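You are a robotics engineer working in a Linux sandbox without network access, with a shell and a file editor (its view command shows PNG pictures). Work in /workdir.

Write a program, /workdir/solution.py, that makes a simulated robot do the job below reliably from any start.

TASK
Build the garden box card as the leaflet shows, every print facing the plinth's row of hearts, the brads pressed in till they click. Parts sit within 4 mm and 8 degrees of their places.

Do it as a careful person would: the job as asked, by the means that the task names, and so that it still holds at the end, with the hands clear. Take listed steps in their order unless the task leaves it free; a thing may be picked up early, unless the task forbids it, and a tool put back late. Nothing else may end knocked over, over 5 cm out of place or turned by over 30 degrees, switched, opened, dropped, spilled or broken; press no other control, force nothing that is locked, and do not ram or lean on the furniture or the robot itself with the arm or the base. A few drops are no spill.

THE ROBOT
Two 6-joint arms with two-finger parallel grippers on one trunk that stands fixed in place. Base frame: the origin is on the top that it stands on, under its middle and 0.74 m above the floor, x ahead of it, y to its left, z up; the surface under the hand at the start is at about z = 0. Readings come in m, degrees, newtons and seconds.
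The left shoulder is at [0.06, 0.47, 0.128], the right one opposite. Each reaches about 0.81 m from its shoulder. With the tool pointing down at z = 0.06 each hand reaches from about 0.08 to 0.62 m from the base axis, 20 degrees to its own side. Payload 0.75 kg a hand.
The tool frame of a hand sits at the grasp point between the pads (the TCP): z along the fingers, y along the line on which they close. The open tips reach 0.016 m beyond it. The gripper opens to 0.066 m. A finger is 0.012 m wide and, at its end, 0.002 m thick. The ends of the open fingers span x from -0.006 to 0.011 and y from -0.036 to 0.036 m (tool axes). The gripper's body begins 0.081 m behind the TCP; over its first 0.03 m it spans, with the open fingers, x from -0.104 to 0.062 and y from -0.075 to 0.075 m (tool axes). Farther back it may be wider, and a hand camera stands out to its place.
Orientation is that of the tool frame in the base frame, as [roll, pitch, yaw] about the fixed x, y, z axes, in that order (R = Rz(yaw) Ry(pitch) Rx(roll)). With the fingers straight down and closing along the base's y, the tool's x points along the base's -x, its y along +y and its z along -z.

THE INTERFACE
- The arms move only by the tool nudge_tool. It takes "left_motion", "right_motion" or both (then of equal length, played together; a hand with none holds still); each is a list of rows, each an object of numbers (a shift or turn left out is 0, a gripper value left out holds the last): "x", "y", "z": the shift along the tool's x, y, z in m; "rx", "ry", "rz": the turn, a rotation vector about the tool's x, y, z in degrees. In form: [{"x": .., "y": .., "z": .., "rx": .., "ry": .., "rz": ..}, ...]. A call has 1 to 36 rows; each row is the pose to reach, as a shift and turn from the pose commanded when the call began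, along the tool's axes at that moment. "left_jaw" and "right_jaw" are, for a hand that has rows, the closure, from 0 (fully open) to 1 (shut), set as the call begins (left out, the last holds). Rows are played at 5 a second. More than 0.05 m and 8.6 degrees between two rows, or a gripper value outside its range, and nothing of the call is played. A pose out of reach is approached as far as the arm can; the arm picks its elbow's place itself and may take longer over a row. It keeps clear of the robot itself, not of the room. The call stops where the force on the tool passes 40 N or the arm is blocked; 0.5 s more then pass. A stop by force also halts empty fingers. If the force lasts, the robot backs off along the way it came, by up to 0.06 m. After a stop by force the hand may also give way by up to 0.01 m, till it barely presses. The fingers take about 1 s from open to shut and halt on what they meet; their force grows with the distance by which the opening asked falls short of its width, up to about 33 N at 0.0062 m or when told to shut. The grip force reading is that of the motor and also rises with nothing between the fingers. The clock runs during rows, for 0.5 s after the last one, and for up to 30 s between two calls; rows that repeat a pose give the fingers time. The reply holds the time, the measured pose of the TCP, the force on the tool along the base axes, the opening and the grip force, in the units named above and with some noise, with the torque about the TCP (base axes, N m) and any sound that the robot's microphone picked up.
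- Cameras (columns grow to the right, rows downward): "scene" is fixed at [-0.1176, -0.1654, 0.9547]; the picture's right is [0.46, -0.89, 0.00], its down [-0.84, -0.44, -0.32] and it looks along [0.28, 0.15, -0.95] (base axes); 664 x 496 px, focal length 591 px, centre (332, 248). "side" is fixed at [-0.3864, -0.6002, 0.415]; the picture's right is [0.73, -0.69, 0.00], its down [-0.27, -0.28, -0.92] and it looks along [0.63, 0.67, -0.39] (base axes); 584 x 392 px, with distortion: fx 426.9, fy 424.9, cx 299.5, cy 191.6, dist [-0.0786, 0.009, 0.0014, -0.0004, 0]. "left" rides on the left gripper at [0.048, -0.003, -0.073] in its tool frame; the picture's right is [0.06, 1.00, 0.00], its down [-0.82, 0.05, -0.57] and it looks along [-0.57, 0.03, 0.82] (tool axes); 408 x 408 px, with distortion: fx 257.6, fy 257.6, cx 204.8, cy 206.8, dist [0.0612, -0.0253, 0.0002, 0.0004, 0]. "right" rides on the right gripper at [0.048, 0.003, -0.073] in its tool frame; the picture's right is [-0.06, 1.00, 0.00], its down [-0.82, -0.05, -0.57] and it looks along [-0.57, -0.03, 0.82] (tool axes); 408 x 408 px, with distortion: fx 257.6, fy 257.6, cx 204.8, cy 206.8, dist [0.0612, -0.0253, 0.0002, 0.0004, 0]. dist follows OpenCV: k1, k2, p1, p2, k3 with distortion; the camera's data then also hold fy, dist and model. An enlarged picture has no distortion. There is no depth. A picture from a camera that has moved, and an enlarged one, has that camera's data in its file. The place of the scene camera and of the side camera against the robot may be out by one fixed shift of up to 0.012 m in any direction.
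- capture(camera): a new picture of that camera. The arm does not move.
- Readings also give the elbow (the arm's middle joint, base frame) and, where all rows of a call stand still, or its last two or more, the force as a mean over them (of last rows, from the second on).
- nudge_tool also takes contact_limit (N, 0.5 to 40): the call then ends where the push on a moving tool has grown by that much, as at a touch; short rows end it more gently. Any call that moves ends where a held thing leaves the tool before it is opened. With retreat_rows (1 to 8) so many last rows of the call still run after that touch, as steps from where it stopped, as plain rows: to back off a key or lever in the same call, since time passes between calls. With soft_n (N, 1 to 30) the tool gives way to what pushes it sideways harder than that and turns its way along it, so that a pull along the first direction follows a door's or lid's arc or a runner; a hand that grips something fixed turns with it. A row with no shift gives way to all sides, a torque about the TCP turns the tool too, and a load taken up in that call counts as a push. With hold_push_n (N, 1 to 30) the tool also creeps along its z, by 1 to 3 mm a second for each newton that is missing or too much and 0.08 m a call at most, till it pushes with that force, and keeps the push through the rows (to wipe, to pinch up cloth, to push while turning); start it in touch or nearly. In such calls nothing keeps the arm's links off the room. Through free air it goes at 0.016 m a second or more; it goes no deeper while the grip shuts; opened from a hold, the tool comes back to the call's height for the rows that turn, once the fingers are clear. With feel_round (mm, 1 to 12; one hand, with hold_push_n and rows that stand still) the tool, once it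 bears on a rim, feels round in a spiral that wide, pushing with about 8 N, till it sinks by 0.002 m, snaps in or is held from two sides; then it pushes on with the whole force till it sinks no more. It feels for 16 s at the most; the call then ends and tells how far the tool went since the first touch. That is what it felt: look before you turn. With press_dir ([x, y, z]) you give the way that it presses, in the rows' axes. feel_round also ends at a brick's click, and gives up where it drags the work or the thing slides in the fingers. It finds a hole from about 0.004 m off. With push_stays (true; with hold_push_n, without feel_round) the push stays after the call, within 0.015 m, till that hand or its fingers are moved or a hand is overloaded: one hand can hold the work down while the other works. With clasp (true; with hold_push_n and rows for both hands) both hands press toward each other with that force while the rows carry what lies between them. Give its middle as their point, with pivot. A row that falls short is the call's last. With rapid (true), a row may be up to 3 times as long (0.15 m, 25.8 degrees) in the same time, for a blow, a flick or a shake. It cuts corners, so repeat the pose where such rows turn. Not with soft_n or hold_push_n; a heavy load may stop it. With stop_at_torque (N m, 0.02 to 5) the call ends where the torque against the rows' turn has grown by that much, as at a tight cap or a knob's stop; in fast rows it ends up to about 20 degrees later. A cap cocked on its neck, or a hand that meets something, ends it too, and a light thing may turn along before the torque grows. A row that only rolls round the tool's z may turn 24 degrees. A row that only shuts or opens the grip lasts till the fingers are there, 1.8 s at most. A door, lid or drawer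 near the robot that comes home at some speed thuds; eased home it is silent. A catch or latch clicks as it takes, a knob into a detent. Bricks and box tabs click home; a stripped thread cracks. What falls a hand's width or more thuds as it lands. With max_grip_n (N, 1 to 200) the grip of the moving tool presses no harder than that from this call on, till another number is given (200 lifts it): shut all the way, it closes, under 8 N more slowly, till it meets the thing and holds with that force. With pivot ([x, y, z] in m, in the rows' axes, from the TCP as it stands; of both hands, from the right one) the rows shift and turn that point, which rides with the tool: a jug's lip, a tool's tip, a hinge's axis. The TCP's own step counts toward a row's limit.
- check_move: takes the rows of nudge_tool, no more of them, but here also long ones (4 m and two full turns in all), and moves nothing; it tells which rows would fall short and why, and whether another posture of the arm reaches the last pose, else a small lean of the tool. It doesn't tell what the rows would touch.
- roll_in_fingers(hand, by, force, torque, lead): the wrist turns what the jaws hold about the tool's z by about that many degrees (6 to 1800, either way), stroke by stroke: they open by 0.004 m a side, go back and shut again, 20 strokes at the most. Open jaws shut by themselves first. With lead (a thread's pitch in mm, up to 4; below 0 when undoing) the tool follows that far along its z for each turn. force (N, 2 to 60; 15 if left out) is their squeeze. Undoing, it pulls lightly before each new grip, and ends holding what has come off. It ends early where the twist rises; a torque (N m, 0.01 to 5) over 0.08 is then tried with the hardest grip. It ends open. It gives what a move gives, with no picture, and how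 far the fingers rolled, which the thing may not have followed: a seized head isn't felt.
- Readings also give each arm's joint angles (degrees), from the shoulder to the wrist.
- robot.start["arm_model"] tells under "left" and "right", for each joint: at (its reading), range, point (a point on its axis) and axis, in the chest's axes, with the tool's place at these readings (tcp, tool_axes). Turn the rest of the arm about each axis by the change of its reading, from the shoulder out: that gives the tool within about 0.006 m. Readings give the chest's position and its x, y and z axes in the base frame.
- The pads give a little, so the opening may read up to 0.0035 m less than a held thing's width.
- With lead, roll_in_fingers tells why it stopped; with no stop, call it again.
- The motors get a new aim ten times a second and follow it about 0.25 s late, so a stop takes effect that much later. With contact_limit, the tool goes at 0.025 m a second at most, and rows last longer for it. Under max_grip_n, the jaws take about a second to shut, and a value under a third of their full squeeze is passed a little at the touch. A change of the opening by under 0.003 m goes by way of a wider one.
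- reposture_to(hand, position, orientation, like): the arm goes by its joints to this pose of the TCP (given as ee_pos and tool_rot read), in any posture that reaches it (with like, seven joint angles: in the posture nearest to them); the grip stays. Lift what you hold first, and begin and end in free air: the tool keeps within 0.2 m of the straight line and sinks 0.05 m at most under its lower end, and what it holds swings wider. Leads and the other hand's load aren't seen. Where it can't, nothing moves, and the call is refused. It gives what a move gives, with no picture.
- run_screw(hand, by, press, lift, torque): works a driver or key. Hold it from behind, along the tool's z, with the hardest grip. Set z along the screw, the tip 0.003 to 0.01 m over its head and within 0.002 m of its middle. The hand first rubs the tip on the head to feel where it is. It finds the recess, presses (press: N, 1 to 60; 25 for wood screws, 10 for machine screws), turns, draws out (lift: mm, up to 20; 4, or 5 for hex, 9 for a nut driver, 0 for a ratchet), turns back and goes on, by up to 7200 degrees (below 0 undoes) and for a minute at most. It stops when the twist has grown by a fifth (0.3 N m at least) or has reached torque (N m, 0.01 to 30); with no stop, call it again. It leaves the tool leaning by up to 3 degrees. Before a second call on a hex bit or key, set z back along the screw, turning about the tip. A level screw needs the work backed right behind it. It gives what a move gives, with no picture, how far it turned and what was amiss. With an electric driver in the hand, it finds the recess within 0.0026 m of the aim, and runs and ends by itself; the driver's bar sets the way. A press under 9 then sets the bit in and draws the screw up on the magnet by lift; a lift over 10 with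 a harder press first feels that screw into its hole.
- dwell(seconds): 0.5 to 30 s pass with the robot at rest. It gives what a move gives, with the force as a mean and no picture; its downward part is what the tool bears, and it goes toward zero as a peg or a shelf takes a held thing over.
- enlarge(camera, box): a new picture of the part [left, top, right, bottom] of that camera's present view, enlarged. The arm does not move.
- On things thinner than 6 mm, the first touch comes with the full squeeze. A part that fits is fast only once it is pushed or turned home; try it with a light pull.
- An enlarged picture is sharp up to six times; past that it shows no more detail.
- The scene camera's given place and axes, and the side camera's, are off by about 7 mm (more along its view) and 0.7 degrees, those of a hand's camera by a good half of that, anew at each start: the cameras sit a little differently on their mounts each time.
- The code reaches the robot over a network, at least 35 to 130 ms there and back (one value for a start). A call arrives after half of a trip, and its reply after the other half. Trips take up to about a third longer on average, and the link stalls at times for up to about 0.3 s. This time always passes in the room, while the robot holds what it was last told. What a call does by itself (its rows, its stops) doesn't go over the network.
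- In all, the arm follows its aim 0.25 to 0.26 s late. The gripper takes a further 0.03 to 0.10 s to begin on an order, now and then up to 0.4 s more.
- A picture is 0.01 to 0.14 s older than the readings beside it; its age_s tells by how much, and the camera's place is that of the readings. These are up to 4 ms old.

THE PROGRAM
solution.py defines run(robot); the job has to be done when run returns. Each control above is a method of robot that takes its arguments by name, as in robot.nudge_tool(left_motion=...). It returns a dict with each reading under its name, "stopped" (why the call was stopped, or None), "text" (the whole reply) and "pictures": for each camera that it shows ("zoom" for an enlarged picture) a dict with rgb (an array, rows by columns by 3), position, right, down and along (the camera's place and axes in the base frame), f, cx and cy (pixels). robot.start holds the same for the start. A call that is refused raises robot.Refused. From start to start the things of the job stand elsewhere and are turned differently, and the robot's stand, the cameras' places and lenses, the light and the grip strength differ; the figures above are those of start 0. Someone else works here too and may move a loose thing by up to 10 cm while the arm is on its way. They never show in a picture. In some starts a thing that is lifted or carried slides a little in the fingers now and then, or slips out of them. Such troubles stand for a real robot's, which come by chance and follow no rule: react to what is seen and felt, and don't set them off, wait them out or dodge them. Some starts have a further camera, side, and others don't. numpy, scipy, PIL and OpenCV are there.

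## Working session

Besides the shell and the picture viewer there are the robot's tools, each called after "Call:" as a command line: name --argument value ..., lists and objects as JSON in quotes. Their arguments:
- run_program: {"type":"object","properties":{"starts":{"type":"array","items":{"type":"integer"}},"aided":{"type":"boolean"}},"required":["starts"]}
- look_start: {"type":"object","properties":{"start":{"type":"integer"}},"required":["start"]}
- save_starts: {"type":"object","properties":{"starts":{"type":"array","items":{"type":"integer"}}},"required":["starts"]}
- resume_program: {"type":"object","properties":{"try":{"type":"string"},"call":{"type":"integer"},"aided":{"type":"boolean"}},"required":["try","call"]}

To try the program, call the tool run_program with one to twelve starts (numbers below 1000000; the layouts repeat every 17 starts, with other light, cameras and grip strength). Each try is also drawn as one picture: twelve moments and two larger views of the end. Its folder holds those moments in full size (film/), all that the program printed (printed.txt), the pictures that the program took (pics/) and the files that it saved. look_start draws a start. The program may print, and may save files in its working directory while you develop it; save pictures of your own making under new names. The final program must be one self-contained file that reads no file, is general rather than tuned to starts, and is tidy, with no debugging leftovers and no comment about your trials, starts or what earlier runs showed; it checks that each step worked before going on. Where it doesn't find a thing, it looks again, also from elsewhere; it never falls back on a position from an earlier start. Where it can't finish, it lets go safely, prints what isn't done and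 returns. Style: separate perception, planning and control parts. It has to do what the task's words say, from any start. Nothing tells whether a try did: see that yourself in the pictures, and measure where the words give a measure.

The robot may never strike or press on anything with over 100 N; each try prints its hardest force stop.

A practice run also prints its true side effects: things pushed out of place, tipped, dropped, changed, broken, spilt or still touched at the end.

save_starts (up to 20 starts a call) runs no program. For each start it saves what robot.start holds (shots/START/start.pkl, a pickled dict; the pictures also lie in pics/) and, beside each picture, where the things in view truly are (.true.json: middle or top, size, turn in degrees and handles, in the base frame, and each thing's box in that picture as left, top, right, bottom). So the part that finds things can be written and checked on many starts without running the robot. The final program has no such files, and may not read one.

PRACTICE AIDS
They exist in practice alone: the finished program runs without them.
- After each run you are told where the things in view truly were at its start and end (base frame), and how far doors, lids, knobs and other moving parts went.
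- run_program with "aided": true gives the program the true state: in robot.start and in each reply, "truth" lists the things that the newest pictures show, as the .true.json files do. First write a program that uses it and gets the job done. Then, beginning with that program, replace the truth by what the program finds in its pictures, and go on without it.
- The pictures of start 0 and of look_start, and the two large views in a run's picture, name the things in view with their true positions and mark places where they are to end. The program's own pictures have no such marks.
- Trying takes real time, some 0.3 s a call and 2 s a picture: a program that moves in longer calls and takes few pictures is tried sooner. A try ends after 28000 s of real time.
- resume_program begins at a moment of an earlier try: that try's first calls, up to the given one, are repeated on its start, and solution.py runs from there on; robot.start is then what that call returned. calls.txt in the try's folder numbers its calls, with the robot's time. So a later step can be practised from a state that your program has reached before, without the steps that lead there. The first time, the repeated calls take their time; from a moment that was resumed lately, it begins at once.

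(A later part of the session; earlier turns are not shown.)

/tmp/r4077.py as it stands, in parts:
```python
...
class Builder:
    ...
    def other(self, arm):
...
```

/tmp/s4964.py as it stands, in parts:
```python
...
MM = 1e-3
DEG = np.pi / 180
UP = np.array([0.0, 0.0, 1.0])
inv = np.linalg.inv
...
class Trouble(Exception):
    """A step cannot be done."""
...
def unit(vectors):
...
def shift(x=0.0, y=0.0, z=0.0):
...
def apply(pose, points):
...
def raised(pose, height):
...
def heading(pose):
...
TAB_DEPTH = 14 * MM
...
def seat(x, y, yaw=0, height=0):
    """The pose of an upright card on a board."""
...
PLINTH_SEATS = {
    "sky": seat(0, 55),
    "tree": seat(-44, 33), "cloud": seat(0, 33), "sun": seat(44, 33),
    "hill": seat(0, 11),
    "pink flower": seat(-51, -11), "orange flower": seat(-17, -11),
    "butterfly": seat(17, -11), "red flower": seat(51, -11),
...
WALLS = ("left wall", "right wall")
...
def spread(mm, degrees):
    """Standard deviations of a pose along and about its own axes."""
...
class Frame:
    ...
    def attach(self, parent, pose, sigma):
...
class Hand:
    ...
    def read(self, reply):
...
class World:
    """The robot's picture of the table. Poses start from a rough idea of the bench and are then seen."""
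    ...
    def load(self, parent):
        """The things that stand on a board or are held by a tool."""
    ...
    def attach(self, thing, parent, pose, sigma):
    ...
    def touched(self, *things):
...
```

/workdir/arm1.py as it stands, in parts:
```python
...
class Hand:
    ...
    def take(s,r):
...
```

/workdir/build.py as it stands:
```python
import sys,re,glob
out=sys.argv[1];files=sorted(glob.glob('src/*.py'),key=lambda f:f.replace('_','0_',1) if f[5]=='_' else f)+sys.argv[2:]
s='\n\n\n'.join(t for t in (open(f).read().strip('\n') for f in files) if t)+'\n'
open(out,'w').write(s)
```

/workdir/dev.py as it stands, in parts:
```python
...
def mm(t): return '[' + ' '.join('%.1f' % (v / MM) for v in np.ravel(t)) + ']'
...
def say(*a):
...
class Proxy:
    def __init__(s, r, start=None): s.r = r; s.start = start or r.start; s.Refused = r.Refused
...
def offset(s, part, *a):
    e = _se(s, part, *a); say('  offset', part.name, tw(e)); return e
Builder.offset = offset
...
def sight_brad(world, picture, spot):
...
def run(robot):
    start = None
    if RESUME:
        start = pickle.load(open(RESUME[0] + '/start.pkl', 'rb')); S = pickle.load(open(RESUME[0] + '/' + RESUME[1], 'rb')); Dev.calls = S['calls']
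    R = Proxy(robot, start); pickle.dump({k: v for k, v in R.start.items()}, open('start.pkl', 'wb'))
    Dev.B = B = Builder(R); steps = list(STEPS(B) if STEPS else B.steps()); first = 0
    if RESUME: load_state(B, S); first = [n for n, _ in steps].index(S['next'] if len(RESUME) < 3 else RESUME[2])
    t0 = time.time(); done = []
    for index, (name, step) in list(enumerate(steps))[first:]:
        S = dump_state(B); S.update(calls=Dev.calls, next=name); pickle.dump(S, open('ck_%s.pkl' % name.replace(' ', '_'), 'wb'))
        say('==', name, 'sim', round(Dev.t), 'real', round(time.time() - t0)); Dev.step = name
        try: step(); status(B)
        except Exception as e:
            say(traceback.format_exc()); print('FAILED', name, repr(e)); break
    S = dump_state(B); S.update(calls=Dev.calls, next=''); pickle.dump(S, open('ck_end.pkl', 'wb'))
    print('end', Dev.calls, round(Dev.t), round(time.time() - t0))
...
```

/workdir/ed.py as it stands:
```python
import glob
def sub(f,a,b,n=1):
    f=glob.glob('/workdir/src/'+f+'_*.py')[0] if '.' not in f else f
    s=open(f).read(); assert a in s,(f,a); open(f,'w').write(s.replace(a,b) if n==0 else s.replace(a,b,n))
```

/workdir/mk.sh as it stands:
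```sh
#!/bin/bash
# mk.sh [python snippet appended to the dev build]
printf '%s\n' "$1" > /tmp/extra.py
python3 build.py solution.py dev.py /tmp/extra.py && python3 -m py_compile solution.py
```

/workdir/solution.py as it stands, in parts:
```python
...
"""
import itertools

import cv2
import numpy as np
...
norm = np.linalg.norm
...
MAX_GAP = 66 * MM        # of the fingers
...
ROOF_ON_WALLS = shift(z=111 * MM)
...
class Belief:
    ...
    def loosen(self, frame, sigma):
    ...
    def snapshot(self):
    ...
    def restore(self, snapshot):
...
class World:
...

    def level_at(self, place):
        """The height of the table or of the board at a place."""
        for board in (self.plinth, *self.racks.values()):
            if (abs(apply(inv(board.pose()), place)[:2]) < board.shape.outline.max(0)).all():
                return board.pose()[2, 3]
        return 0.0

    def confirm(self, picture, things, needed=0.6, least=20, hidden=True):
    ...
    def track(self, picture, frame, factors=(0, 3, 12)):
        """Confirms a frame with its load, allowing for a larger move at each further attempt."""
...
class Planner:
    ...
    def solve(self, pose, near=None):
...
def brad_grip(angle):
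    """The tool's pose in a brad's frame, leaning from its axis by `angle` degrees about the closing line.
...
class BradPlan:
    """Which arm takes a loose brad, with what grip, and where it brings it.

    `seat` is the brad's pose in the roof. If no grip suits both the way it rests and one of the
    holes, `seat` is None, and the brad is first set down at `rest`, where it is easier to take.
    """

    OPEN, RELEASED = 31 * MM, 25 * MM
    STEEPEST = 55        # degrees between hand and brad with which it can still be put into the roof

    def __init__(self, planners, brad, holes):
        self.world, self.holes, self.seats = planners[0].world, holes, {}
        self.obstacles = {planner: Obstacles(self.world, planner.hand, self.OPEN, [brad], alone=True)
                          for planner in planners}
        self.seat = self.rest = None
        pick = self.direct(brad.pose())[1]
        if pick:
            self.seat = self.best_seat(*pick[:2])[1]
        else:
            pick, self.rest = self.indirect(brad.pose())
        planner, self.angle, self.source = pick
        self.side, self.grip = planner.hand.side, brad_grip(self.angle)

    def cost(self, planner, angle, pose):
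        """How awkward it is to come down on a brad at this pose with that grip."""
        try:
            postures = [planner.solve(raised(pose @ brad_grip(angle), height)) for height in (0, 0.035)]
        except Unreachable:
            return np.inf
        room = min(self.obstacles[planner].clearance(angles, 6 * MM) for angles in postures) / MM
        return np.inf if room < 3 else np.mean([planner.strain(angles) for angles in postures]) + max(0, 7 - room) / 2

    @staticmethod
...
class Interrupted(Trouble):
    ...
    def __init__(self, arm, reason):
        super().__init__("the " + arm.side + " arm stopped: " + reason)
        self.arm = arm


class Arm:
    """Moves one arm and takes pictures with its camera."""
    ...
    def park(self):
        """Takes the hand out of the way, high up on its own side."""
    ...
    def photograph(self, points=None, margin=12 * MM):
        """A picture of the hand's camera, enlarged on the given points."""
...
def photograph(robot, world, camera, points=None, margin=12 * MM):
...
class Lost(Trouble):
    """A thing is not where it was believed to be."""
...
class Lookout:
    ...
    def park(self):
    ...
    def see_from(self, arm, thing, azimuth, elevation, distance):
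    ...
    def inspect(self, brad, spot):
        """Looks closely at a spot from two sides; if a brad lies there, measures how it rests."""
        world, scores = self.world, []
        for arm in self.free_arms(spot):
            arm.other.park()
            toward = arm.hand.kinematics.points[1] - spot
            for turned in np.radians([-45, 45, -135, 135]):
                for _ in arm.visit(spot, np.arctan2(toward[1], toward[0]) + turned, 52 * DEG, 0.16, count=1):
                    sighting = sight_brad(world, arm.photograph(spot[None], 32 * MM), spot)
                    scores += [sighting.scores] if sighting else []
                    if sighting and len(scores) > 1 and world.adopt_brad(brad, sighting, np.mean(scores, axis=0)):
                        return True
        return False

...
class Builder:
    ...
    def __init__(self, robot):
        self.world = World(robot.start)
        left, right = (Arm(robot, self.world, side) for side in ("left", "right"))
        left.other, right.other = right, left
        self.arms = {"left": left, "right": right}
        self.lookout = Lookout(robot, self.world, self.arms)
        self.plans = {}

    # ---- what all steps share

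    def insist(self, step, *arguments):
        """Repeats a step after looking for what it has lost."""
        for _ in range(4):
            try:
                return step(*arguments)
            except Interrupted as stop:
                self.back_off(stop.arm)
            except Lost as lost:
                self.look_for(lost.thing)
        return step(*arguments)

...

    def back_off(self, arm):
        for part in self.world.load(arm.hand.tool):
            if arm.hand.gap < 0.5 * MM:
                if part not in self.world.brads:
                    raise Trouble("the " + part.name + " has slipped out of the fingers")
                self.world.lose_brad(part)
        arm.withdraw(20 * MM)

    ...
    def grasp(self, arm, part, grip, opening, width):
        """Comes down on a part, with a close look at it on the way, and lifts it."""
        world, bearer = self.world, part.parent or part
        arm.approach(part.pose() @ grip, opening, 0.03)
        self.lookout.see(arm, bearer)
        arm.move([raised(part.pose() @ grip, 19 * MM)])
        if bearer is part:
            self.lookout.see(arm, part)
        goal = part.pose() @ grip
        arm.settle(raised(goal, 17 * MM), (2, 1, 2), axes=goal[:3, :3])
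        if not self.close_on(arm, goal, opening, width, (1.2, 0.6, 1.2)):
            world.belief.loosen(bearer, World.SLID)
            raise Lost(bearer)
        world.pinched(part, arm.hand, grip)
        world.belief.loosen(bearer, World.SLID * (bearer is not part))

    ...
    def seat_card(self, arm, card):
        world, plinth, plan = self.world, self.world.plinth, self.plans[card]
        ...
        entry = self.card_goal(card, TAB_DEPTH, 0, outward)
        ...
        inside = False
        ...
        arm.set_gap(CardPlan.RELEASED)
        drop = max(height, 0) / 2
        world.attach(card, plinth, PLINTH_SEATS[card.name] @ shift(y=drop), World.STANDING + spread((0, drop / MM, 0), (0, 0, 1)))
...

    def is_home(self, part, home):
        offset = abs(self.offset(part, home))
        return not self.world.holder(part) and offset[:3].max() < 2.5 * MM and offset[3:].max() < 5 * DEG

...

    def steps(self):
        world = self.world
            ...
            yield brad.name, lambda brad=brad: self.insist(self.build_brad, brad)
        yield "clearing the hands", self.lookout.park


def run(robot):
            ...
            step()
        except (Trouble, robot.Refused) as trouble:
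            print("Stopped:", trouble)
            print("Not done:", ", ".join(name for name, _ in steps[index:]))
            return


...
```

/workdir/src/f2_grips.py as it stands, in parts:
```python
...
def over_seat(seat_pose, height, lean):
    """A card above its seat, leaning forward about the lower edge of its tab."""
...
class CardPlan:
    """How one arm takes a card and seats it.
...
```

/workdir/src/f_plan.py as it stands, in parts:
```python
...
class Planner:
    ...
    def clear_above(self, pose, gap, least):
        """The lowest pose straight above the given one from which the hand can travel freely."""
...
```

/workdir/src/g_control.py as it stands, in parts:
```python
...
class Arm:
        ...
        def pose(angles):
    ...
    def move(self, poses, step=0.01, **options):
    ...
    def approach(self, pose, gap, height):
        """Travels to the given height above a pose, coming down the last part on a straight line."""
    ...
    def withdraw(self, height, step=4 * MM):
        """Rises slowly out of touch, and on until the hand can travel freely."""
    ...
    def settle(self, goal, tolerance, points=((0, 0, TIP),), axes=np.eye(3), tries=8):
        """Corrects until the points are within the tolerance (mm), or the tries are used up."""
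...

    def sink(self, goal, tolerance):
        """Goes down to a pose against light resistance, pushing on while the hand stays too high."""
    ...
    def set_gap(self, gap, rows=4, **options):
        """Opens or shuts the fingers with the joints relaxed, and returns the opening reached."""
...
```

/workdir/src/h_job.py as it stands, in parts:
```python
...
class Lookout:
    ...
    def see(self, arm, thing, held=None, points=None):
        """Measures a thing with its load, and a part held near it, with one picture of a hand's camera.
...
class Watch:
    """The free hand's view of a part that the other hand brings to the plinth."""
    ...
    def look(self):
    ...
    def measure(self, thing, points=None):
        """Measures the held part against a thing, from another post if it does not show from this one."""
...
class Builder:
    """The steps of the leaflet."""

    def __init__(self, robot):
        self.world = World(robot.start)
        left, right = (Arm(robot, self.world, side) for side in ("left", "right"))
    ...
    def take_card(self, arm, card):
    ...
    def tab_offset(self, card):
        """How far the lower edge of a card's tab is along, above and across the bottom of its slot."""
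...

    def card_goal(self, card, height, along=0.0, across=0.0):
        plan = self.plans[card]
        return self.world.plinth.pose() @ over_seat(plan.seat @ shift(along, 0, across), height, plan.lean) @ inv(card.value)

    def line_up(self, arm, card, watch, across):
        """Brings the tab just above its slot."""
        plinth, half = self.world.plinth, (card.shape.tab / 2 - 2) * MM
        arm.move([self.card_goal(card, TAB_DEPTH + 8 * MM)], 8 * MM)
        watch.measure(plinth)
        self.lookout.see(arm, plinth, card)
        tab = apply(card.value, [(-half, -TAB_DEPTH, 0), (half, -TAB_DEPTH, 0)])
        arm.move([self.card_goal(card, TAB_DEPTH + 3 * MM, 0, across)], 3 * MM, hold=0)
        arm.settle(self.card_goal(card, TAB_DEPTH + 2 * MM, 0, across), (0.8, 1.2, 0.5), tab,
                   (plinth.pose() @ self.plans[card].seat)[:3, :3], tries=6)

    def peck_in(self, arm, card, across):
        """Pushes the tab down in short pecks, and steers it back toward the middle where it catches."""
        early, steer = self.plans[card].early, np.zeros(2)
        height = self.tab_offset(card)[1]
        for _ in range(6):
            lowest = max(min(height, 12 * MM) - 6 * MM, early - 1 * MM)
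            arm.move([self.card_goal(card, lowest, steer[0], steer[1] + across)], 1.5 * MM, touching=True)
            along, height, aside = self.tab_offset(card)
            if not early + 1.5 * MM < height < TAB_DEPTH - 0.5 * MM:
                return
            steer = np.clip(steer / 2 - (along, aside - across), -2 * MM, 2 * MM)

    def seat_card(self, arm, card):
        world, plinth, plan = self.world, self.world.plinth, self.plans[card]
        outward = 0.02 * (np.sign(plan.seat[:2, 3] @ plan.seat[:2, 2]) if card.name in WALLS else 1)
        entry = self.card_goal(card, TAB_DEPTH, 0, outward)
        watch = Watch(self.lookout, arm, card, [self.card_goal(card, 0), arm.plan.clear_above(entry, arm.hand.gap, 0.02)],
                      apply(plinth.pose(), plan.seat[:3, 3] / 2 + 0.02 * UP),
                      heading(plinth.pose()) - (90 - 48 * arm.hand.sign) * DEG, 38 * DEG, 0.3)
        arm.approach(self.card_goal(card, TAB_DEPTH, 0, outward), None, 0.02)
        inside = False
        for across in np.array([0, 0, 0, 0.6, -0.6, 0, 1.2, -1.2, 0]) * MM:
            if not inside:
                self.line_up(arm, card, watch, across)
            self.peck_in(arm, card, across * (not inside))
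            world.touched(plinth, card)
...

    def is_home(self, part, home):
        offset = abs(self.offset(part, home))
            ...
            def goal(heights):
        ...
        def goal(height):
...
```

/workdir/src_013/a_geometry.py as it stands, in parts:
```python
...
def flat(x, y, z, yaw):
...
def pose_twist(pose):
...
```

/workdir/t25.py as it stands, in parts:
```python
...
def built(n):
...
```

```bash
cd /workdir && cat > /tmp/e.py <<'EOF'
from ed import sub
s=open('src/h_job.py').read()
a=s.index('    def card_goal(self'); b=s.index('    def is_home(self')
new='''    def card_goal(self, card, height, along=0.0, across=0.0):
        plan = self.plans[card]
        return self.world.plinth.pose() @ over_seat(plan.seat @ shift(along, 0, across), height, plan.lean) @ inv(card.value)

    def try_slot(self, arm, card, watch, aside):
        """Lines the tab up above its slot and pushes it down; tells whether it is inside."""
        plinth, plan, half = self.world.plinth, self.plans[card], (card.shape.tab / 2 - 2) * MM
        arm.move([self.card_goal(card, TAB_DEPTH + 8 * MM)], 8 * MM)
        watch.measure(plinth)
        self.lookout.see(arm, plinth, card)
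        tab = apply(card.value, [(-half, -TAB_DEPTH, 0), (half, -TAB_DEPTH, 0)])
        arm.move([self.card_goal(card, TAB_DEPTH + 3 * MM, *aside)], 3 * MM, hold=0)
        arm.settle(self.card_goal(card, TAB_DEPTH + 2 * MM, *aside), (0.7, 1.2, 0.5), tab,
                   (plinth.pose() @ plan.seat)[:3, :3], tries=6)
        arm.push(self.card_goal(card, max(plan.early - 1 * MM, 6 * MM), *aside))
        if plan.early < 6 * MM and self.tab_offset(card)[1] < 10.5 * MM:
            arm.push(self.card_goal(card, plan.early or -1 * MM, *aside))
        self.world.touched(plinth, card)
        watch.measure(plinth)
        along, height, across = self.tab_offset(card)
        return height < max(8 * MM, plan.early + 2.5 * MM) and max(abs(along), abs(across)) < 3 * MM

    def seat_card(self, arm, card):
        world, plinth, plan = self.world, self.world.plinth, self.plans[card]
        outward = 0.02 * (np.sign(plan.seat[:2, 3] @ plan.seat[:2, 2]) if card.name in WALLS else 1)
        entry = self.card_goal(card, TAB_DEPTH, 0, outward)
        watch = Watch(self.lookout, arm, card, [self.card_goal(card, 0), arm.plan.clear_above(entry, arm.hand.gap, 0.02)],
                      apply(plinth.pose(), plan.seat[:3, 3] / 2 + 0.02 * UP),
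                      heading(plinth.pose()) - (90 - 48 * arm.hand.sign) * DEG, 38 * DEG, 0.3)
        arm.approach(self.card_goal(card, TAB_DEPTH, 0, outward), None, 0.02)
        for aside in self.SEARCH:
            if self.try_slot(arm, card, watch, aside):
                break
            arm.move([raised(arm.hand.pose(), TAB_DEPTH + 4 * MM - self.tab_offset(card)[1])], 3 * MM, touching=True, hold=0)
        else:
            raise Trouble("the " + card.name + " does not go into its slot")
        drop = max(self.tab_offset(card)[1], 0) / 2
        arm.set_gap(CardPlan.RELEASED)
        world.attach(card, plinth, PLINTH_SEATS[card.name] @ shift(y=drop), World.STANDING + spread((0, drop / MM, 0), (0, 0, 1)))
        arm.withdraw(18 * MM)
        watch.look()

'''
open('src/h_job.py','w').write(s[:a]+new+s[b:])
sub('h','''    """The steps of the leaflet."""
''','''    """The steps of the leaflet."""

    SEARCH = np.array([(0, 0), (0, 0), (0, 0.7), (0, -0.7), (0.8, 0), (-0.8, 0), (0, 0), (0, 1.4), (0, -1.4), (0, 0)]) * MM
''')
sub('g','''    def sink(self''','''    def push(self, goal):
        """Goes down into a tight place. The arm gives way outward there, so it aims a little toward its shoulder."""
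        inward = unit(self.hand.kinematics.points[1, :2] - goal[:2, 3])
        self.move([shift(*inward * 1.2 * MM) @ goal], 1.5 * MM, touching=True)

    def sink(self''')
EOF
PYTHONPATH=. python3 /tmp/e.py
cat > drill1.txt <<'EOF'
RESUME=('/workdir/runs/019_start5','ck_pink_flower.pkl')
def STEPS(B):
    W=B.world
    def drill():
        card=W.cards['pink flower']; arm=B.arms['right']; plinth=W.plinth
        B.take_card(arm,card); plan=B.plans[card]
        entry=B.card_goal(card,TAB_DEPTH,0,.02)
        watch=Watch(B.lookout,arm,card,[B.card_goal(card,0),arm.plan.clear_above(entry,arm.hand.gap,.02)],apply(plinth.pose(),plan.seat[:3,3]/2+.02*UP),heading(plinth.pose())-(90-48*arm.hand.sign)*DEG,38*DEG,.3)
        arm.approach(entry,None,.02)
        for k in range(16):
            ok=B.try_slot(arm,card,watch,(0,0))
            h=B.tab_offset(card)[1]; say('RESULT',ok,mm(h))
            arm.move([raised(arm.hand.pose(),TAB_DEPTH+4*MM-h)],3*MM,touching=True,hold=0)
    return [('pink flower',drill)]
EOF
./mk.sh "$(cat drill1.txt)"
cat > dr.sh <<'EOF'
grep -E "settle|offset|RESULT" runs/$1/log.txt | awk '/settle/{s=$0; sub(/.*-> \[/,"",s); split(s,a," "); printf "%s n%s [%s %s %s]",$1,$4,a[1],a[2],a[3]; next} /offset/{o=$0; sub(/.*\[/,"",o); split(o,a," "); t=a[1]" "a[2]" "a[3]; if(t!=last) printf " | %s",t; last=t; next} {print " ",$3}'
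EOF
chmod +x dr.sh
```

```text
(no output)
```

Call:
resume_program --try "019_start5" --call 217 --aided true

```text
start 5: the program ran to its end; ended at 543 s after 183 calls; force stops 0; side effects: wd pink is still touched; picture: runs/021_start5/film.png
truly, at the start (base frame, m): slotted plinth middle [0.149, 0.048, 0.009], turned -74.0 degrees; sky panel middle [0.17, 0.265, 0.065], turned -90.0 degrees; tree cut-out middle [0.244, -0.263, 0.057], turned -89.0 degrees; cloud cut-out middle [0.245, -0.333, 0.058], turned -89.0 degrees; sun cut-out middle [0.243, -0.193, 0.062], turned -89.0 degrees; hill strip middle [0.129, 0.265, 0.038], turned -90.0 degrees; pink flower cut-out middle [0.191, -0.29, 0.041], turned -89.0 degrees; orange flower cut-out middle [0.191, -0.342, 0.044], turned -89.0 degrees; butterfly cut-out middle [0.19, -0.238, 0.047], turned -89.0 degrees; red flower cut-out middle [0.189, -0.186, 0.039], turned -89.0 degrees; meadow strip middle [0.087, 0.265, 0.028], turned -90.0 degrees; hello banner middle [0.045, 0.265, 0.022], turned -90.0 degrees; dotted side wall middle [0.213, 0.265, 0.071], turned -90.0 degrees; dotted side wall middle [0.255, 0.265, 0.071], turned -90.0 degrees; roof strip middle [0.104, -0.265, 0.03], turned -89.0 degrees; pink brad middle [0.298, -0.195, 0.009], turned -168.0 degrees
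truly, at the end (base frame, m): slotted plinth middle [0.18, 0.052, 0.009], turned -88.0 degrees; sky panel middle [0.235, 0.054, 0.063], turned -88.0 degrees; tree cut-out middle [0.211, 0.097, 0.055], turned -88.0 degrees; cloud cut-out middle [0.213, 0.052, 0.056], turned -88.0 degrees; sun cut-out middle [0.214, 0.009, 0.06], turned -88.0 degrees; hill strip middle [0.191, 0.052, 0.036], turned -88.0 degrees; pink flower cut-out middle [0.168, 0.105, 0.059], turned -88.0 degrees; orange flower cut-out middle [0.192, -0.342, 0.044], turned -89.0 degrees; butterfly cut-out middle [0.19, -0.238, 0.047], turned -89.0 degrees; red flower cut-out middle [0.189, -0.186, 0.039], turned -89.0 degrees; meadow strip middle [0.087, 0.265, 0.028], turned -90.0 degrees; hello banner middle [0.045, 0.265, 0.022], turned -90.0 degrees; dotted side wall middle [0.213, 0.265, 0.071], turned -90.0 degrees; dotted side wall middle [0.255, 0.265, 0.071], turned -90.0 degrees; roof strip middle [0.104, -0.265, 0.03], turned -89.0 degrees; pink brad middle [0.298, -0.195, 0.009], turned -168.0 degrees
end 400 543 344
```

```bash
cd /workdir && ./dr.sh 021_start5; tail -3 runs/021_start5/log.txt | cut -c1-200
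```

```text
224 n1 [0.0 -0.1 -0.2]]225 n0 [-0.1 0.1 -0.6]]244 n6 [0.5 -1.4 -0.0] | 1.2 6.9 1.4 | -0.2 0.7 1.1  True
256 n4 [0.1 0.1 0.0] | -1.0 8.8 0.9 | -0.3 2.4 0.9  True
268 n4 [0.7 -1.4 0.2] | 0.2 8.3 0.1 | 0.5 -0.9 -0.2  True
281 n5 [-0.3 -1.1 0.6] | 0.7 5.2 0.6 | 0.5 -0.5 0.2  True
290 n1 [0.0 0.6 0.0] | 0.6 5.4 0.6 | 0.8 -1.4 0.3  True
299 n1 [-0.1 -0.4 -0.1] | 1.0 8.6 -0.7 | 0.4 -0.3 -0.2  True
307 n0 [0.2 0.6 -0.3] | -0.7 9.6 -0.0 | 1.8 0.8 -1.0  True
321 n6 [0.5 -0.5 -1.2] | -0.9 9.5 -1.8 | 2.7 3.8 -2.2  True
331 n2 [-0.2 0.4 -0.1] | 0.7 7.6 -1.2 | 0.8 8.7 -1.9  False
340 n1 [0.4 1.0 0.1] | -0.6 9.7 -1.5 | 1.8 7.0 -2.2  True
349 n1 [0.0 -1.3 -0.3] | 1.0 7.8 -1.3 | 1.7 7.3 -2.0  True
358 n1 [-0.1 -0.5 0.2] | -0.6 9.8 -1.3 | 1.2 8.0 -2.2  False
366 n0 [0.0 0.8 -0.4] | -0.2 9.5 -1.3 | 0.3 8.9 -1.7  False
376 n2 [0.5 -1.3 0.3] | -1.6 11.1 -0.3 | -1.3 11.1 -0.3  False
383 n0 [-0.7 0.2 -0.1] | -2.2 11.1 -0.5 | -1.9 11.2 -0.5  False
396 n6 [0.2 0.8 -0.2] | 0.4 9.6 -1.0 | 0.5 9.0 -2.0  False
 400   touch right err [-0.1 0.1 -1.0] F [0.4, 0.0, -2.6] gap 0.0015
 400   state plinth [181.7 51.4 17.7] -87.9 left [-2.   0.2  0.3  3.6  1.3  2.1] [0.7 0.2 -0.6 -0.0 0.1 0.0] right [ 0.7 -0.   0.  -0.6 -1.4 -6.2] [0.3 -0.1 -0.1 -0.1 -0.1 0.1]
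 400   truth plinth [0.18, 0.052, 0.009] -88.0
```

```bash
cd /workdir && cat > /tmp/q.py <<'EOF'
import pickle,glob,numpy as np,sys
sys.path.insert(0,'/workdir')
exec(open('src/a_geometry.py').read())
d=sys.argv[1]; first=None
for f in sorted(glob.glob('runs/%s/s*.pkl'%d)):
    if 'start' in f.split('/')[-1]: continue
    D=pickle.load(open(f,'rb'))
    if D['things']!=['pink flower'] or D['cam']!='right': continue
    F={n:v for n,p,v in D['S']['frames']}; J=[v for n,p,v in D['S']['frames'] if n.startswith('joints')]
    c=F['pink flower']
    if first is None: first=c
    t=lambda x:' '.join('%5.1f'%v for v in x/np.repeat((MM,DEG),3))
    print(f[-7:-4],t(pose_twist(inv(first)@c)),'| tool',t(pose_twist(F['right hand'])),'| J',np.degrees(J[1]).round(1),'q',np.degrees(D['S']['hands']['right'][0]).round(0), D['S']['hands']['right'][1])
EOF
python3 /tmp/q.py 021_start5; ls runs/021_start5/o*.jpg | wc -l; ./lg.sh 021_start5 322 341
```

```text
007  -0.0   0.0   0.0   0.0   0.0   0.0 | tool   0.5  -0.3   0.0  -0.0   0.0   0.1 | J [ 0.7 -0.   0.  -0.7 -1.4 -6.2] q [77. 35. 65.  6. 62. -8.] 0.0011
014  -0.5  -0.2   0.0   0.3   0.0   0.0 | tool   0.5  -0.4  -0.1  -0.0  -0.0   0.1 | J [ 0.7 -0.   0.  -0.7 -1.4 -6.2] q [77. 36. 64.  6. 63. -9.] 0.0011
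020  -0.3  -0.2   0.1   0.5   0.0   0.0 | tool   0.4  -0.4  -0.2  -0.1  -0.0   0.1 | J [ 0.7 -0.   0.  -0.7 -1.4 -6.2] q [ 77.  35.  65.   6.  63. -10.] 0.0011
026   0.7  -1.4  -0.8   0.4   0.1   0.0 | tool   0.3  -0.3  -0.1  -0.1  -0.0   0.1 | J [ 0.7 -0.   0.  -0.6 -1.4 -6.3] q [77. 35. 64.  6. 64. -9.] 0.0011
033   0.4  -1.4  -0.9   0.6  -0.0  -0.1 | tool   0.3  -0.3   0.1  -0.1  -0.0   0.1 | J [ 0.7 -0.   0.  -0.6 -1.4 -6.3] q [ 77.  35.  65.   7.  63. -10.] 0.0011
039   1.8  -2.5  -1.0   0.7  -0.1   0.4 | tool  -0.7  -0.4   0.2  -0.0  -0.2   0.1 | J [ 0.7 -0.  -0.  -0.6 -1.4 -6.3] q [ 77.  35.  66.   7.  63. -10.] 0.0011
045   2.5  -1.6  -1.0   0.7  -0.2   0.5 | tool   0.1  -0.4   0.1  -0.1  -0.1   0.1 | J [ 0.6 -0.  -0.  -0.6 -1.4 -6.3] q [ 77.  34.  66.   7.  63. -12.] 0.0011
051   4.4  -2.9  -1.1   0.8  -0.4   3.5 | tool   0.2  -0.3   0.0  -0.1  -0.0   0.1 | J [ 0.6 -0.   0.  -0.6 -1.4 -6.3] q [ 76.  32.  70.   9.  59. -12.] 0.0011
057   8.1  -5.4  -1.1   0.8  -0.5   6.8 | tool   0.5  -0.4  -0.1  -0.1  -0.0   0.1 | J [ 0.7 -0.   0.  -0.6 -1.4 -6.3] q [ 76.  30.  74.  11.  53. -14.] 0.0011
063   8.4  -3.0  -1.0   0.8  -0.5   7.9 | tool   0.4  -0.3  -0.1  -0.2  -0.0   0.1 | J [ 0.7 -0.   0.  -0.6 -1.4 -6.2] q [ 76.  30.  75.  11.  51. -15.] 0.0011
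069  11.5  -2.6  -1.0   0.8  -0.6  11.0 | tool   0.4  -0.4  -0.2  -0.1  -0.1   0.1 | J [ 0.6 -0.   0.  -0.6 -1.4 -6.2] q [ 75.  28.  79.  13.  46. -17.] 0.0011
075  13.0  -1.8  -0.9   0.8  -0.6  13.1 | tool   0.3  -0.2  -0.1  -0.2  -0.1   0.1 | J [ 0.7 -0.   0.  -0.6 -1.4 -6.2] q [ 75.  27.  82.  15.  43. -19.] 0.0011
081  15.1  -1.4  -0.9   0.8  -0.7  15.2 | tool   0.3  -0.2  -0.1  -0.1  -0.1   0.1 | J [ 0.7 -0.   0.  -0.6 -1.4 -6.2] q [ 75.  26.  84.  17.  40. -21.] 0.0011
087  16.6  -1.0  -0.9   0.7  -0.8  17.0 | tool   0.4  -0.3  -0.2  -0.1  -0.1   0.1 | J [ 0.7 -0.   0.  -0.6 -1.4 -6.2] q [ 75.  26.  86.  19.  37. -22.] 0.0011
093  16.8  -0.8  -0.9   0.7  -0.8  17.1 | tool   0.4  -0.2  -0.2  -0.1  -0.1   0.1 | J [ 0.7 -0.   0.  -0.6 -1.4 -6.2] q [ 75.  26.  86.  19.  37. -23.] 0.0011
099  16.9  -0.5  -0.9   0.7  -0.9  17.4 | tool   0.3  -0.1  -0.1  -0.1  -0.1   0.1 | J [ 0.7 -0.   0.  -0.6 -1.4 -6.2] q [ 75.  26.  86.  20.  37. -24.] 0.0011
101
 322 touch right err [1.9 1.8 3.5] F [-0.3, -4.7, 5.8] gap 0.0011
 322 offset pink flower [-0.9 9.5 -1.8 0.1 -0.1 -0.3]
 323 touch right err [2.2 3.0 8.0] F [0.7, 2.8, 2.5] gap 0.0011
 324 see 52 left -> plinth OK pli475:0.94 (4) rel [-0.2 0 0 0 0 0] own [-0.2 0 0 0 0 0]
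 324 see 53 left -> pink flower OK pin101:0.90 rel [4.3 -3.1 0.1 0 0 3.4] own [4.3 -3.1 0 0 0 3.3]
 324 offset pink flower [2.7 3.8 -2.2 0.2 -0.2 2.6]
 324 offset pink flower [2.7 3.8 -2.2 0.2 -0.2 2.6]
 324 RESULT True [3.8]
 325 touch right err [-0.4 1.5 -1.1] F [0.5, -0.4, -1.5] gap 0.0011
 327 see 54 left -> plinth OK pli475:0.92 (5) rel [-0.3 0 0 0 0 0] own [-0.3 0 0 0 0 0]
 327 see 55 left -> pink flower OK pin122:0.61 rel [-0.3 0.1 -0.3 0 0 0.1] own [-0.2 0.1 0 0 0 0.1]
 328 see 56 right -> plinth OK pli150:0.92 (5) rel [-0.7 0.1 0.2 0.1 0 0] own [-0.1 -0.1 0 0 0 0]
 328 see 57 right -> pink flower OK pin59:0.61 rel [0 0.1 0 0 0 0] own [0 0.1 0 0 0 0]
 331 settle right 2 [-0.8 1.5 -1.0 -0.8 1.5 -1.0] -> [-0.2 0.4 -0.1 -0.2 0.4 -0.1]
 332 touch right err [1.4 0.4 1.6] F [0.0, -1.4, 3.9] gap 0.0011
 332 offset pink flower [0.7 7.6 -1.2 0.1 -0.0 -0.1]
 333 touch right err [1.9 1.5 7.9] F [0.6, -2.5, 9.3] gap 0.0011
 334 see 58 left -> plinth OK pli470:0.96 (4) rel [-0.5 0 0 0 0 -0.1] own [-0.5 0 0 0 0 -0.1]
 334 see 59 left -> pink flower OK pin106:0.91 rel [0.8 1.9 0 0 0 1.2] own [0.8 1.8 0 0 0 1.2]
 334 offset pink flower [0.8 8.7 -1.9 0.2 -0.1 0.7]
 334 offset pink flower [0.8 8.7 -1.9 0.2 -0.1 0.7]
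 334 RESULT False [8.7]
 335 touch right err [-0.3 1.4 0.5] F [0.1, 1.3, -2.7] gap 0.0011
 337 see 60 left -> plinth OK pli475:0.96 (4) rel [0 0 0 0 0 0] own [0 0 0 0 0 0]
 337 see 61 left -> pink flower OK pin120:0.92 rel [-0.1 0.3 0 0 0 -0.1] own [-0.1 0.2 0 0 0 -0.1]
 338 see 62 right -> plinth OK pli144:0.93 (5) rel [0.1 0.1 0 0 0 0] own [0 0 0 0 0 0]
 338 see 63 right -> pink flower FAIL pin56:0.23
 340 settle right 1 [1.1 1.6 0.7 1.1 1.7 0.7] -> [0.4 1.0 0.1 0.4 1.0 0.1]
 341 touch right err [1.5 1.4 3.7] F [0.6, -1.8, 12.1] gap 0.0011
 341 offset pink flower [-0.6 9.7 -1.5 0.2 -0.1 -0.4]
```

```bash
cd /workdir && python3 - <<'EOF'
import pickle,numpy as np
exec(open('src/a_geometry.py').read())
for n in (210,212):
    D=pickle.load(open('runs/019_start6/s%03d.pkl'%n,'rb')); F={n:v for n,p,v in D['S']['frames']}
    R=F['right rack']; print(R[:3,3],np.degrees(heading(R)),F['brad 1'][:3,3],apply(inv(R),F['brad 1'][:3,3]),F['plinth'][:3,3])
T=flat(.1469,-.2639,.018,-85*DEG); print(apply(inv(T),(.293,-.293,.008)))
EOF
```

```text
[ 0.13877344 -0.26332425  0.01891859] -86.3818459463854 [ 0.28739164 -0.29191113  0.008     ] [ 0.03793882  0.14649778 -0.01108325] [0.18449959 0.05740486 0.01727223]
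[ 0.13874197 -0.26331739  0.01888204] -86.38239744825246 [ 0.2874242  -0.29531975  0.00830417] [ 0.04134917  0.14634719 -0.01073292] [0.18443063 0.05740876 0.01723678]
[ 0.04172272  0.14300781 -0.01      ]
```

```bash
cd /workdir && cat > /tmp/e.py <<'EOF'
from ed import sub
sub('h','''        """Lines the tab up above its slot and pushes it down; tells whether it is inside."""
        plinth, plan, half = self.world.plinth, self.plans[card], (card.shape.tab / 2 - 2) * MM
''','''        """Lines the tab up above its slot and pushes it down; returns where the tab is then seen.

        The hand bends under the push, so nothing else is learnt from that picture.
        """
        world, plinth, plan, half = self.world, self.world.plinth, self.plans[card], (card.shape.tab / 2 - 2) * MM
''')
sub('h','''        self.world.touched(plinth, card)
        watch.measure(plinth)
        along, height, across = self.tab_offset(card)
        return height < max(8 * MM, plan.early + 2.5 * MM) and max(abs(along), abs(across)) < 3 * MM
''','''        world.touched(plinth, card)
        before = world.belief.snapshot()
        watch.measure(plinth)
        offset = self.tab_offset(card)
        world.belief.restore(before)
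        return offset
''')
sub('h','''            if self.try_slot(arm, card, watch, aside):
                break
            arm.move([raised(arm.hand.pose(), TAB_DEPTH + 4 * MM - self.tab_offset(card)[1])], 3 * MM, touching=True, hold=0)
''','''            along, height, across = self.try_slot(arm, card, watch, aside)
            if height < max(8 * MM, plan.early + 2.5 * MM) and max(abs(along), abs(across)) < 3 * MM:
                break
            arm.move([raised(arm.hand.pose(), TAB_DEPTH + 4 * MM - height)], 3 * MM, touching=True, hold=0)
''')
sub('h','drop = max(self.tab_offset(card)[1], 0) / 2','drop = max(height, 0) / 2')
# brads beside boards
sub('d','''    def level_at(self, place):
        """The height of the table or of the board at a place."""
        for board in (self.plinth, *self.racks.values()):
            if (abs(apply(inv(board.pose()), place)[:2]) < board.shape.outline.max(0)).all():
                return board.pose()[2, 3]
        return 0.0
''','''    def boards_at(self, place, margin=0.0):
        return [board for board in (self.plinth, *self.racks.values())
                if (abs(apply(inv(board.pose()), place)[:2]) < board.shape.outline.max(0) + margin).all()]

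    def level_at(self, place):
        """The height of the table or of the board at a place."""
        return max((board.pose()[2, 3] for board in self.boards_at(place)), default=0.0)
''')
sub('h','''                    sighting = sight_brad(''','''                    for board in world.boards_at(spot, 35 * MM):
                        world.track(arm.photograph(), board, (1,))
                    sighting = sight_brad(''')
sub('f3','''    holes, `seat` is None, and the brad is first set down at `rest`, where it is easier to take.
''','''    holes, `seat` is None, and the brad is first set down at `rest`, where it is easier to take.
    Tool poses like those that have `missed` before are shunned.
''')
sub('f3','''    def __init__(self, planners, brad, holes):
        self.world, self.holes, self.seats = planners[0].world, holes, {}''','''    def __init__(self, planners, brad, holes, missed):
        self.world, self.holes, self.missed, self.seats = planners[0].world, holes, missed, {}''')
sub('f3','''        try:
            postures = [planner.solve(raised(pose @ brad_grip(angle), height)) for height in (0, 0.035)]''','''        tool = pose @ brad_grip(angle)
        try:
            postures = [planner.solve(raised(tool, height)) for height in (0, 0.035)]''')
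sub('f3','''        return np.inf if room < 3 else np.mean([planner.strain(angles) for angles in postures]) + max(0, 7 - room) / 2
''','''        misses = sum(norm((tool - other)[:3, 3]) < 0.02 and abs(tool[:3, 1] @ other[:3, 1]) > 0.95 for other in self.missed)
        strain = np.mean([planner.strain(angles) for angles in postures])
        return np.inf if room < 1.5 else strain + max(0, 7 - room) / 2 + max(0, 4 - room) + 2 * misses
''')
sub('h','brad, holes)\n        arm = self.arms[plan.side]','brad, holes, self.missed)\n        arm = self.arms[plan.side]')
sub('h','''        self.plans = {}
''','''        self.plans = {}
        self.missed = []         # tool poses at which the fingers did not get what they reached for
        self.origins = {}        # for each arm, the tool pose at which it took its last part
''')
sub('h','''            world.belief.loosen(bearer, World.SLID)
            raise Lost(bearer)
''','''            self.missed.append(goal)
            world.belief.loosen(bearer, World.SLID)
            raise Lost(bearer)
        self.origins[arm] = arm.hand.pose()
''')
# stops
sub('g','''        self.arm = arm


class Arm''','''        self.arm, self.slipped = arm, "left the tool" in reason


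class Arm''')
sub('h','self.back_off(stop.arm)','self.back_off(stop.arm, stop.slipped)')
sub('h','''    def back_off(self, arm):
        for part in self.world.load(arm.hand.tool):
            if arm.hand.gap < 0.5 * MM:''','''    def back_off(self, arm, slipped):
        for part in self.world.load(arm.hand.tool):
            if slipped or arm.hand.gap < 0.5 * MM:''')
sub('h','''    def steps(self):''','''    # ---- the end

    def check_all(self):
        """Looks at the finished card from both sides, and measures every part afresh."""
        world, plinth = self.world, self.world.plinth
        homes = {card: PLINTH_SEATS[name] for name, card in world.cards.items()} | {world.roof: ROOF_ON_WALLS}
        for part in homes:
            world.belief.loosen(part, spread(0.6, 0.4))
        for arm in self.arms.values():
            arm.other.park()
            self.lookout.see_from(arm, plinth, heading(plinth.pose()) - (90 + 50 * arm.hand.sign) * DEG, 35 * DEG, 0.27)
        amiss = [part.name for part, home in homes.items() if not self.is_home(part, home, 3.5 * MM, 7 * DEG)]
        if amiss:
            raise Trouble("out of place: " + ", ".join(amiss))

    def let_go(self):
        """Puts back whatever the hands hold, and takes them away."""
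        for arm in self.arms.values():
            for part in self.world.load(arm.hand.tool):
                with suppress(Exception):
                    arm.withdraw(18 * MM)
                    arm.approach(self.origins[arm], None, 0.02)
                    arm.move([self.origins[arm]], 1.5 * MM, touching=True)
                part.parent = None
            with suppress(Exception):
                arm.set_gap(min(arm.hand.gap + 8 * MM, MAX_GAP))
                arm.withdraw(20 * MM)
        for arm in self.arms.values():
            with suppress(Exception):
                arm.park()

    def steps(self):''')
sub('h','''    def is_home(self, part, home):''','''    def is_home(self, part, home, distance=2.5 * MM, angle=5 * DEG):''')
sub('h','< 2.5 * MM and offset[3:].max() < 5 * DEG','< distance and offset[3:].max() < angle')
sub('h','''        yield "clearing the hands"''','''        yield "checking the card", lambda: self.insist(self.check_all)
        yield "clearing the hands"''')
sub('h','''        except (Trouble, robot.Refused) as trouble:
            print("Stopped:", trouble)
            print("Not done:", ", ".join(name for name, _ in steps[index:]))
            return''','''        except Exception as trouble:
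            builder.let_go()
            print("Stopped:", trouble)
            print("Not done:", ", ".join(name for name, _ in steps[index:-1]))
            return
    print("The box card is built.")''')
sub('a','import itertools\n','import itertools\nfrom contextlib import suppress\n')
sub('dev.py',"print('FAILED', name, repr(e)); break","print('FAILED', name, repr(e)); B.let_go(); break")
sub('dev.py',"    say('  offset', part.name","    say('  offset', part.name",1) if False else None
EOF
PYTHONPATH=. python3 /tmp/e.py; grep -n "BradPlan(" *.py | grep -v solution.py; cat mock.py | head -70
```

```text
t25.py:23:        try: r=show(BradPlan([a.plan for a in B.arms.values()],b,[.045]))
t26.py:7:        try: p=BradPlan(P,b,[.045])
import sys,pickle,json,time,os,traceback
os.system('python3 build.py /tmp/s%d.py'%os.getpid());exec(compile(open('/tmp/s%d.py'%os.getpid()).read(),'/tmp/s%d.py'%os.getpid(),'exec'));exec(open('truth.py').read())
Slack.lead=lambda s,d:np.zeros(6);Slack.learn=lambda *a:None
class Mock:
    class Refused(Exception): pass
    def __init__(s,n):
        s.start=pickle.load(open(f'shots/{n}/start.pkl','rb'));s.k={h:Kinematics(s.start,h) for h in('left','right')}
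        s.q={h:s.k[h].home.copy() for h in s.k};s.gap={h:.066 for h in s.k};s.t=0;s.calls=0;s.pics=0
        s.truth=layout_truth(json.load(open(f'shots/{n}/pics/000_scene.true.json'))['things'])
    def reply(s):
        r={'stopped':None,'text':'heard: snap','time_s':s.t};s.calls+=1
        for h in s.k:
            P=s.k[h].forward(s.q[h])[0];r[h+'_ee_pos']=P[:3,3];r[h+'_tool_rot']=Rotation.from_matrix(P[:3,:3]).as_euler('xyz',degrees=True)
            r[h+'_joint angles']=np.insert(np.degrees(s.q[h]),2,0);r[h+'_finger_gap']=s.gap[h];r[h+'_force']=[0,0,0]
        return r
    def reposture_to(s,hand,position,orientation,like): s.q[hand]=np.radians(like)[Kinematics.MOVING];return s.reply()
    def nudge_tool(s,**kw):
        for h in s.k:
            if h+'_motion' not in kw: continue
            P=s.k[h].forward(s.q[h])[0];prev=np.eye(4);assert len(kw[h+'_motion'])<=36
            for r in kw[h+'_motion']:
                D=twist_pose(np.array([r[k] for k in('x','y','z','rx','ry','rz')])*np.repeat((1,DEG),3));d=pose_twist(inv(prev)@D);prev=D
                assert norm(d[:3])<.05 and norm(d[3:])<8.6*DEG
                for _ in range(4): s.q[h]=s.k[h].refine(P@D,s.q[h])
            s.t+=.6+.2*len(kw[h+'_motion'])
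            if h+'_jaw' in kw:
                g=(1-kw[h+'_jaw'])*.066;s.gap[h]=g if g>0 else (.0515 if s.gap[h]>.05 else .039 if s.gap[h]>.035 else .0175 if s.gap[h]>.017 else .0016 if s.gap[h]>.001 else 0)
        return s.reply()
    def enlarge(s,camera,box):
        s.pics+=1;r=s.reply();r['pictures']={'zoom':dict(rgb=np.zeros((8,8,3),np.uint8),f=1,cx=0,cy=0)}
        if camera in s.k: C=s.k[camera].forward(s.q[camera])[0]@B.world.hands[camera].mount;r['pictures']['zoom'].update(right=C[:3,0],down=C[:3,1],along=C[:3,2],position=C[:3,3])
        return r
def conf(s,p,things,*a,**k):
    for t in things:
        if t.parent is s.plinth and t.name in PLINTH_SEATS: t.value=at_height(t.value,0)
    return {t.name:1. for t in things}
World.confirm=conf
def search(s,p,f,yaws):
    if f.name in R.truth: f.value=R.truth[f.name]
    return True
World.search=search
ci=CardPlan.__init__
def cp(s,planner,card):
    ci(s,planner,card)
    if V: U=turn(x=90*DEG)@s.grip@shift(3*MM,0,TIP);print('   ',card.name,(U[:3,3]/MM).round(),'tilt',np.degrees(np.arcsin(U[0,2])).round(),'cam',np.sign(U[0,0]),'early',s.early,round(finger_room(planner.world.plinth.pose()@over_seat(s.seat,s.early,s.lean)@s.grip,.006,edge_points(planner.world.load(planner.world.plinth)))*1e3,1),'seat',np.degrees(heading(s.seat)).round(),np.degrees(planner.solve(planner.world.plinth.pose()@s.seat@s.grip)).round(),np.degrees(planner.solve(card.pose()@s.grip)).round())
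CardPlan.__init__=cp
def why(o,q):
    pose,links=o.links(o.hand,q);P=np.r_[apply(pose,o.points),links];out=abs(P@o.turns+o.shifts)-o.halves;D=norm(np.maximum(out,0),axis=2)+np.minimum(out.max(2),0);D[:,-7:]-=.04
    b,p=np.unravel_index(D.argmin(),D.shape);to=norm(P[:,None]-o.other_links,axis=2).min(1)
    return f'clear {o.clearance(q):.3f} box {b}/{len(D)} {(o.halves[b,0]*2e3).round()} at {P[p].round(3)} pt {p}/{len(P)} d {D.min():.3f} links {to[:-7].min():.3f} {to[-7:].min():.3f}'
r0=Planner.route
def rt(s,goal,gap,**k):
    try: return r0(s,goal,gap,**k)
    except Unreachable as e:
        o=Obstacles(s.world,s.hand,gap);print('  route',s.hand.side,e,'\n     start',why(o,s.hand.angles),'\n     goal',why(o,goal),[h.pose()[:3,3].round(3) for h in s.world.hands.values()]);raise
Planner.route=rt
v0=Planner.views
def vw(s,t,*a):
    n=0
    for q in v0(s,t,*a):
        n+=1
        if V: e=(s.hand.pose(q)@s.hand.camera.value)[:3,3]-t;print('      view',s.hand.side,np.degrees(a[:2]).round(),'->',np.degrees([np.arctan2(e[1],e[0]),np.arcsin(e[2]/norm(e))]).round(),norm(e).round(2),np.degrees(q).round())
        yield q
    if n==0: print('      NO VIEW',s.hand.side,t.round(3),np.degrees(a[:2]).round())
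Planner.views=vw
_bs=brad_spots
def brad_spots(world,picture):
    if not hasattr(R,'brads'):
        R.brads=[brad_at_rest(*p[:2],0,UPRIGHT,0) for p in _bs(world,Picture(R.start['pictures']['scene'],world.fixed_cameras['scene'])) if world.level_at(p)==0]
        R.brads+=[brad_at_rest(.3,-.33+.04*k,0,UPRIGHT,0) for k in range(3-len(R.brads))]
```

```bash
cd /workdir && (python3 mock.py 6 2>&1 | tail -5 | cut -c1-300) & (cd /workdir && python3 mock.py 12 2>&1 | tail -5 | cut -c1-300); wait; cd /workdir; ./mk.sh ""
```

```text
    brad right 0 [ 314. -199.    8.] seat
    brad right 10 [ 294. -283.    8.] seat
    brad right -35 [ 189. -402.    8.] seat
layout 6 528 158 769 45
    brad right 0 [  -5. -123.    8.] seat
    brad right 10 [ 301. -260.    8.] seat
    brad right 20 [ 275. -407.    8.] seat
layout 12 528 158 767 53
```

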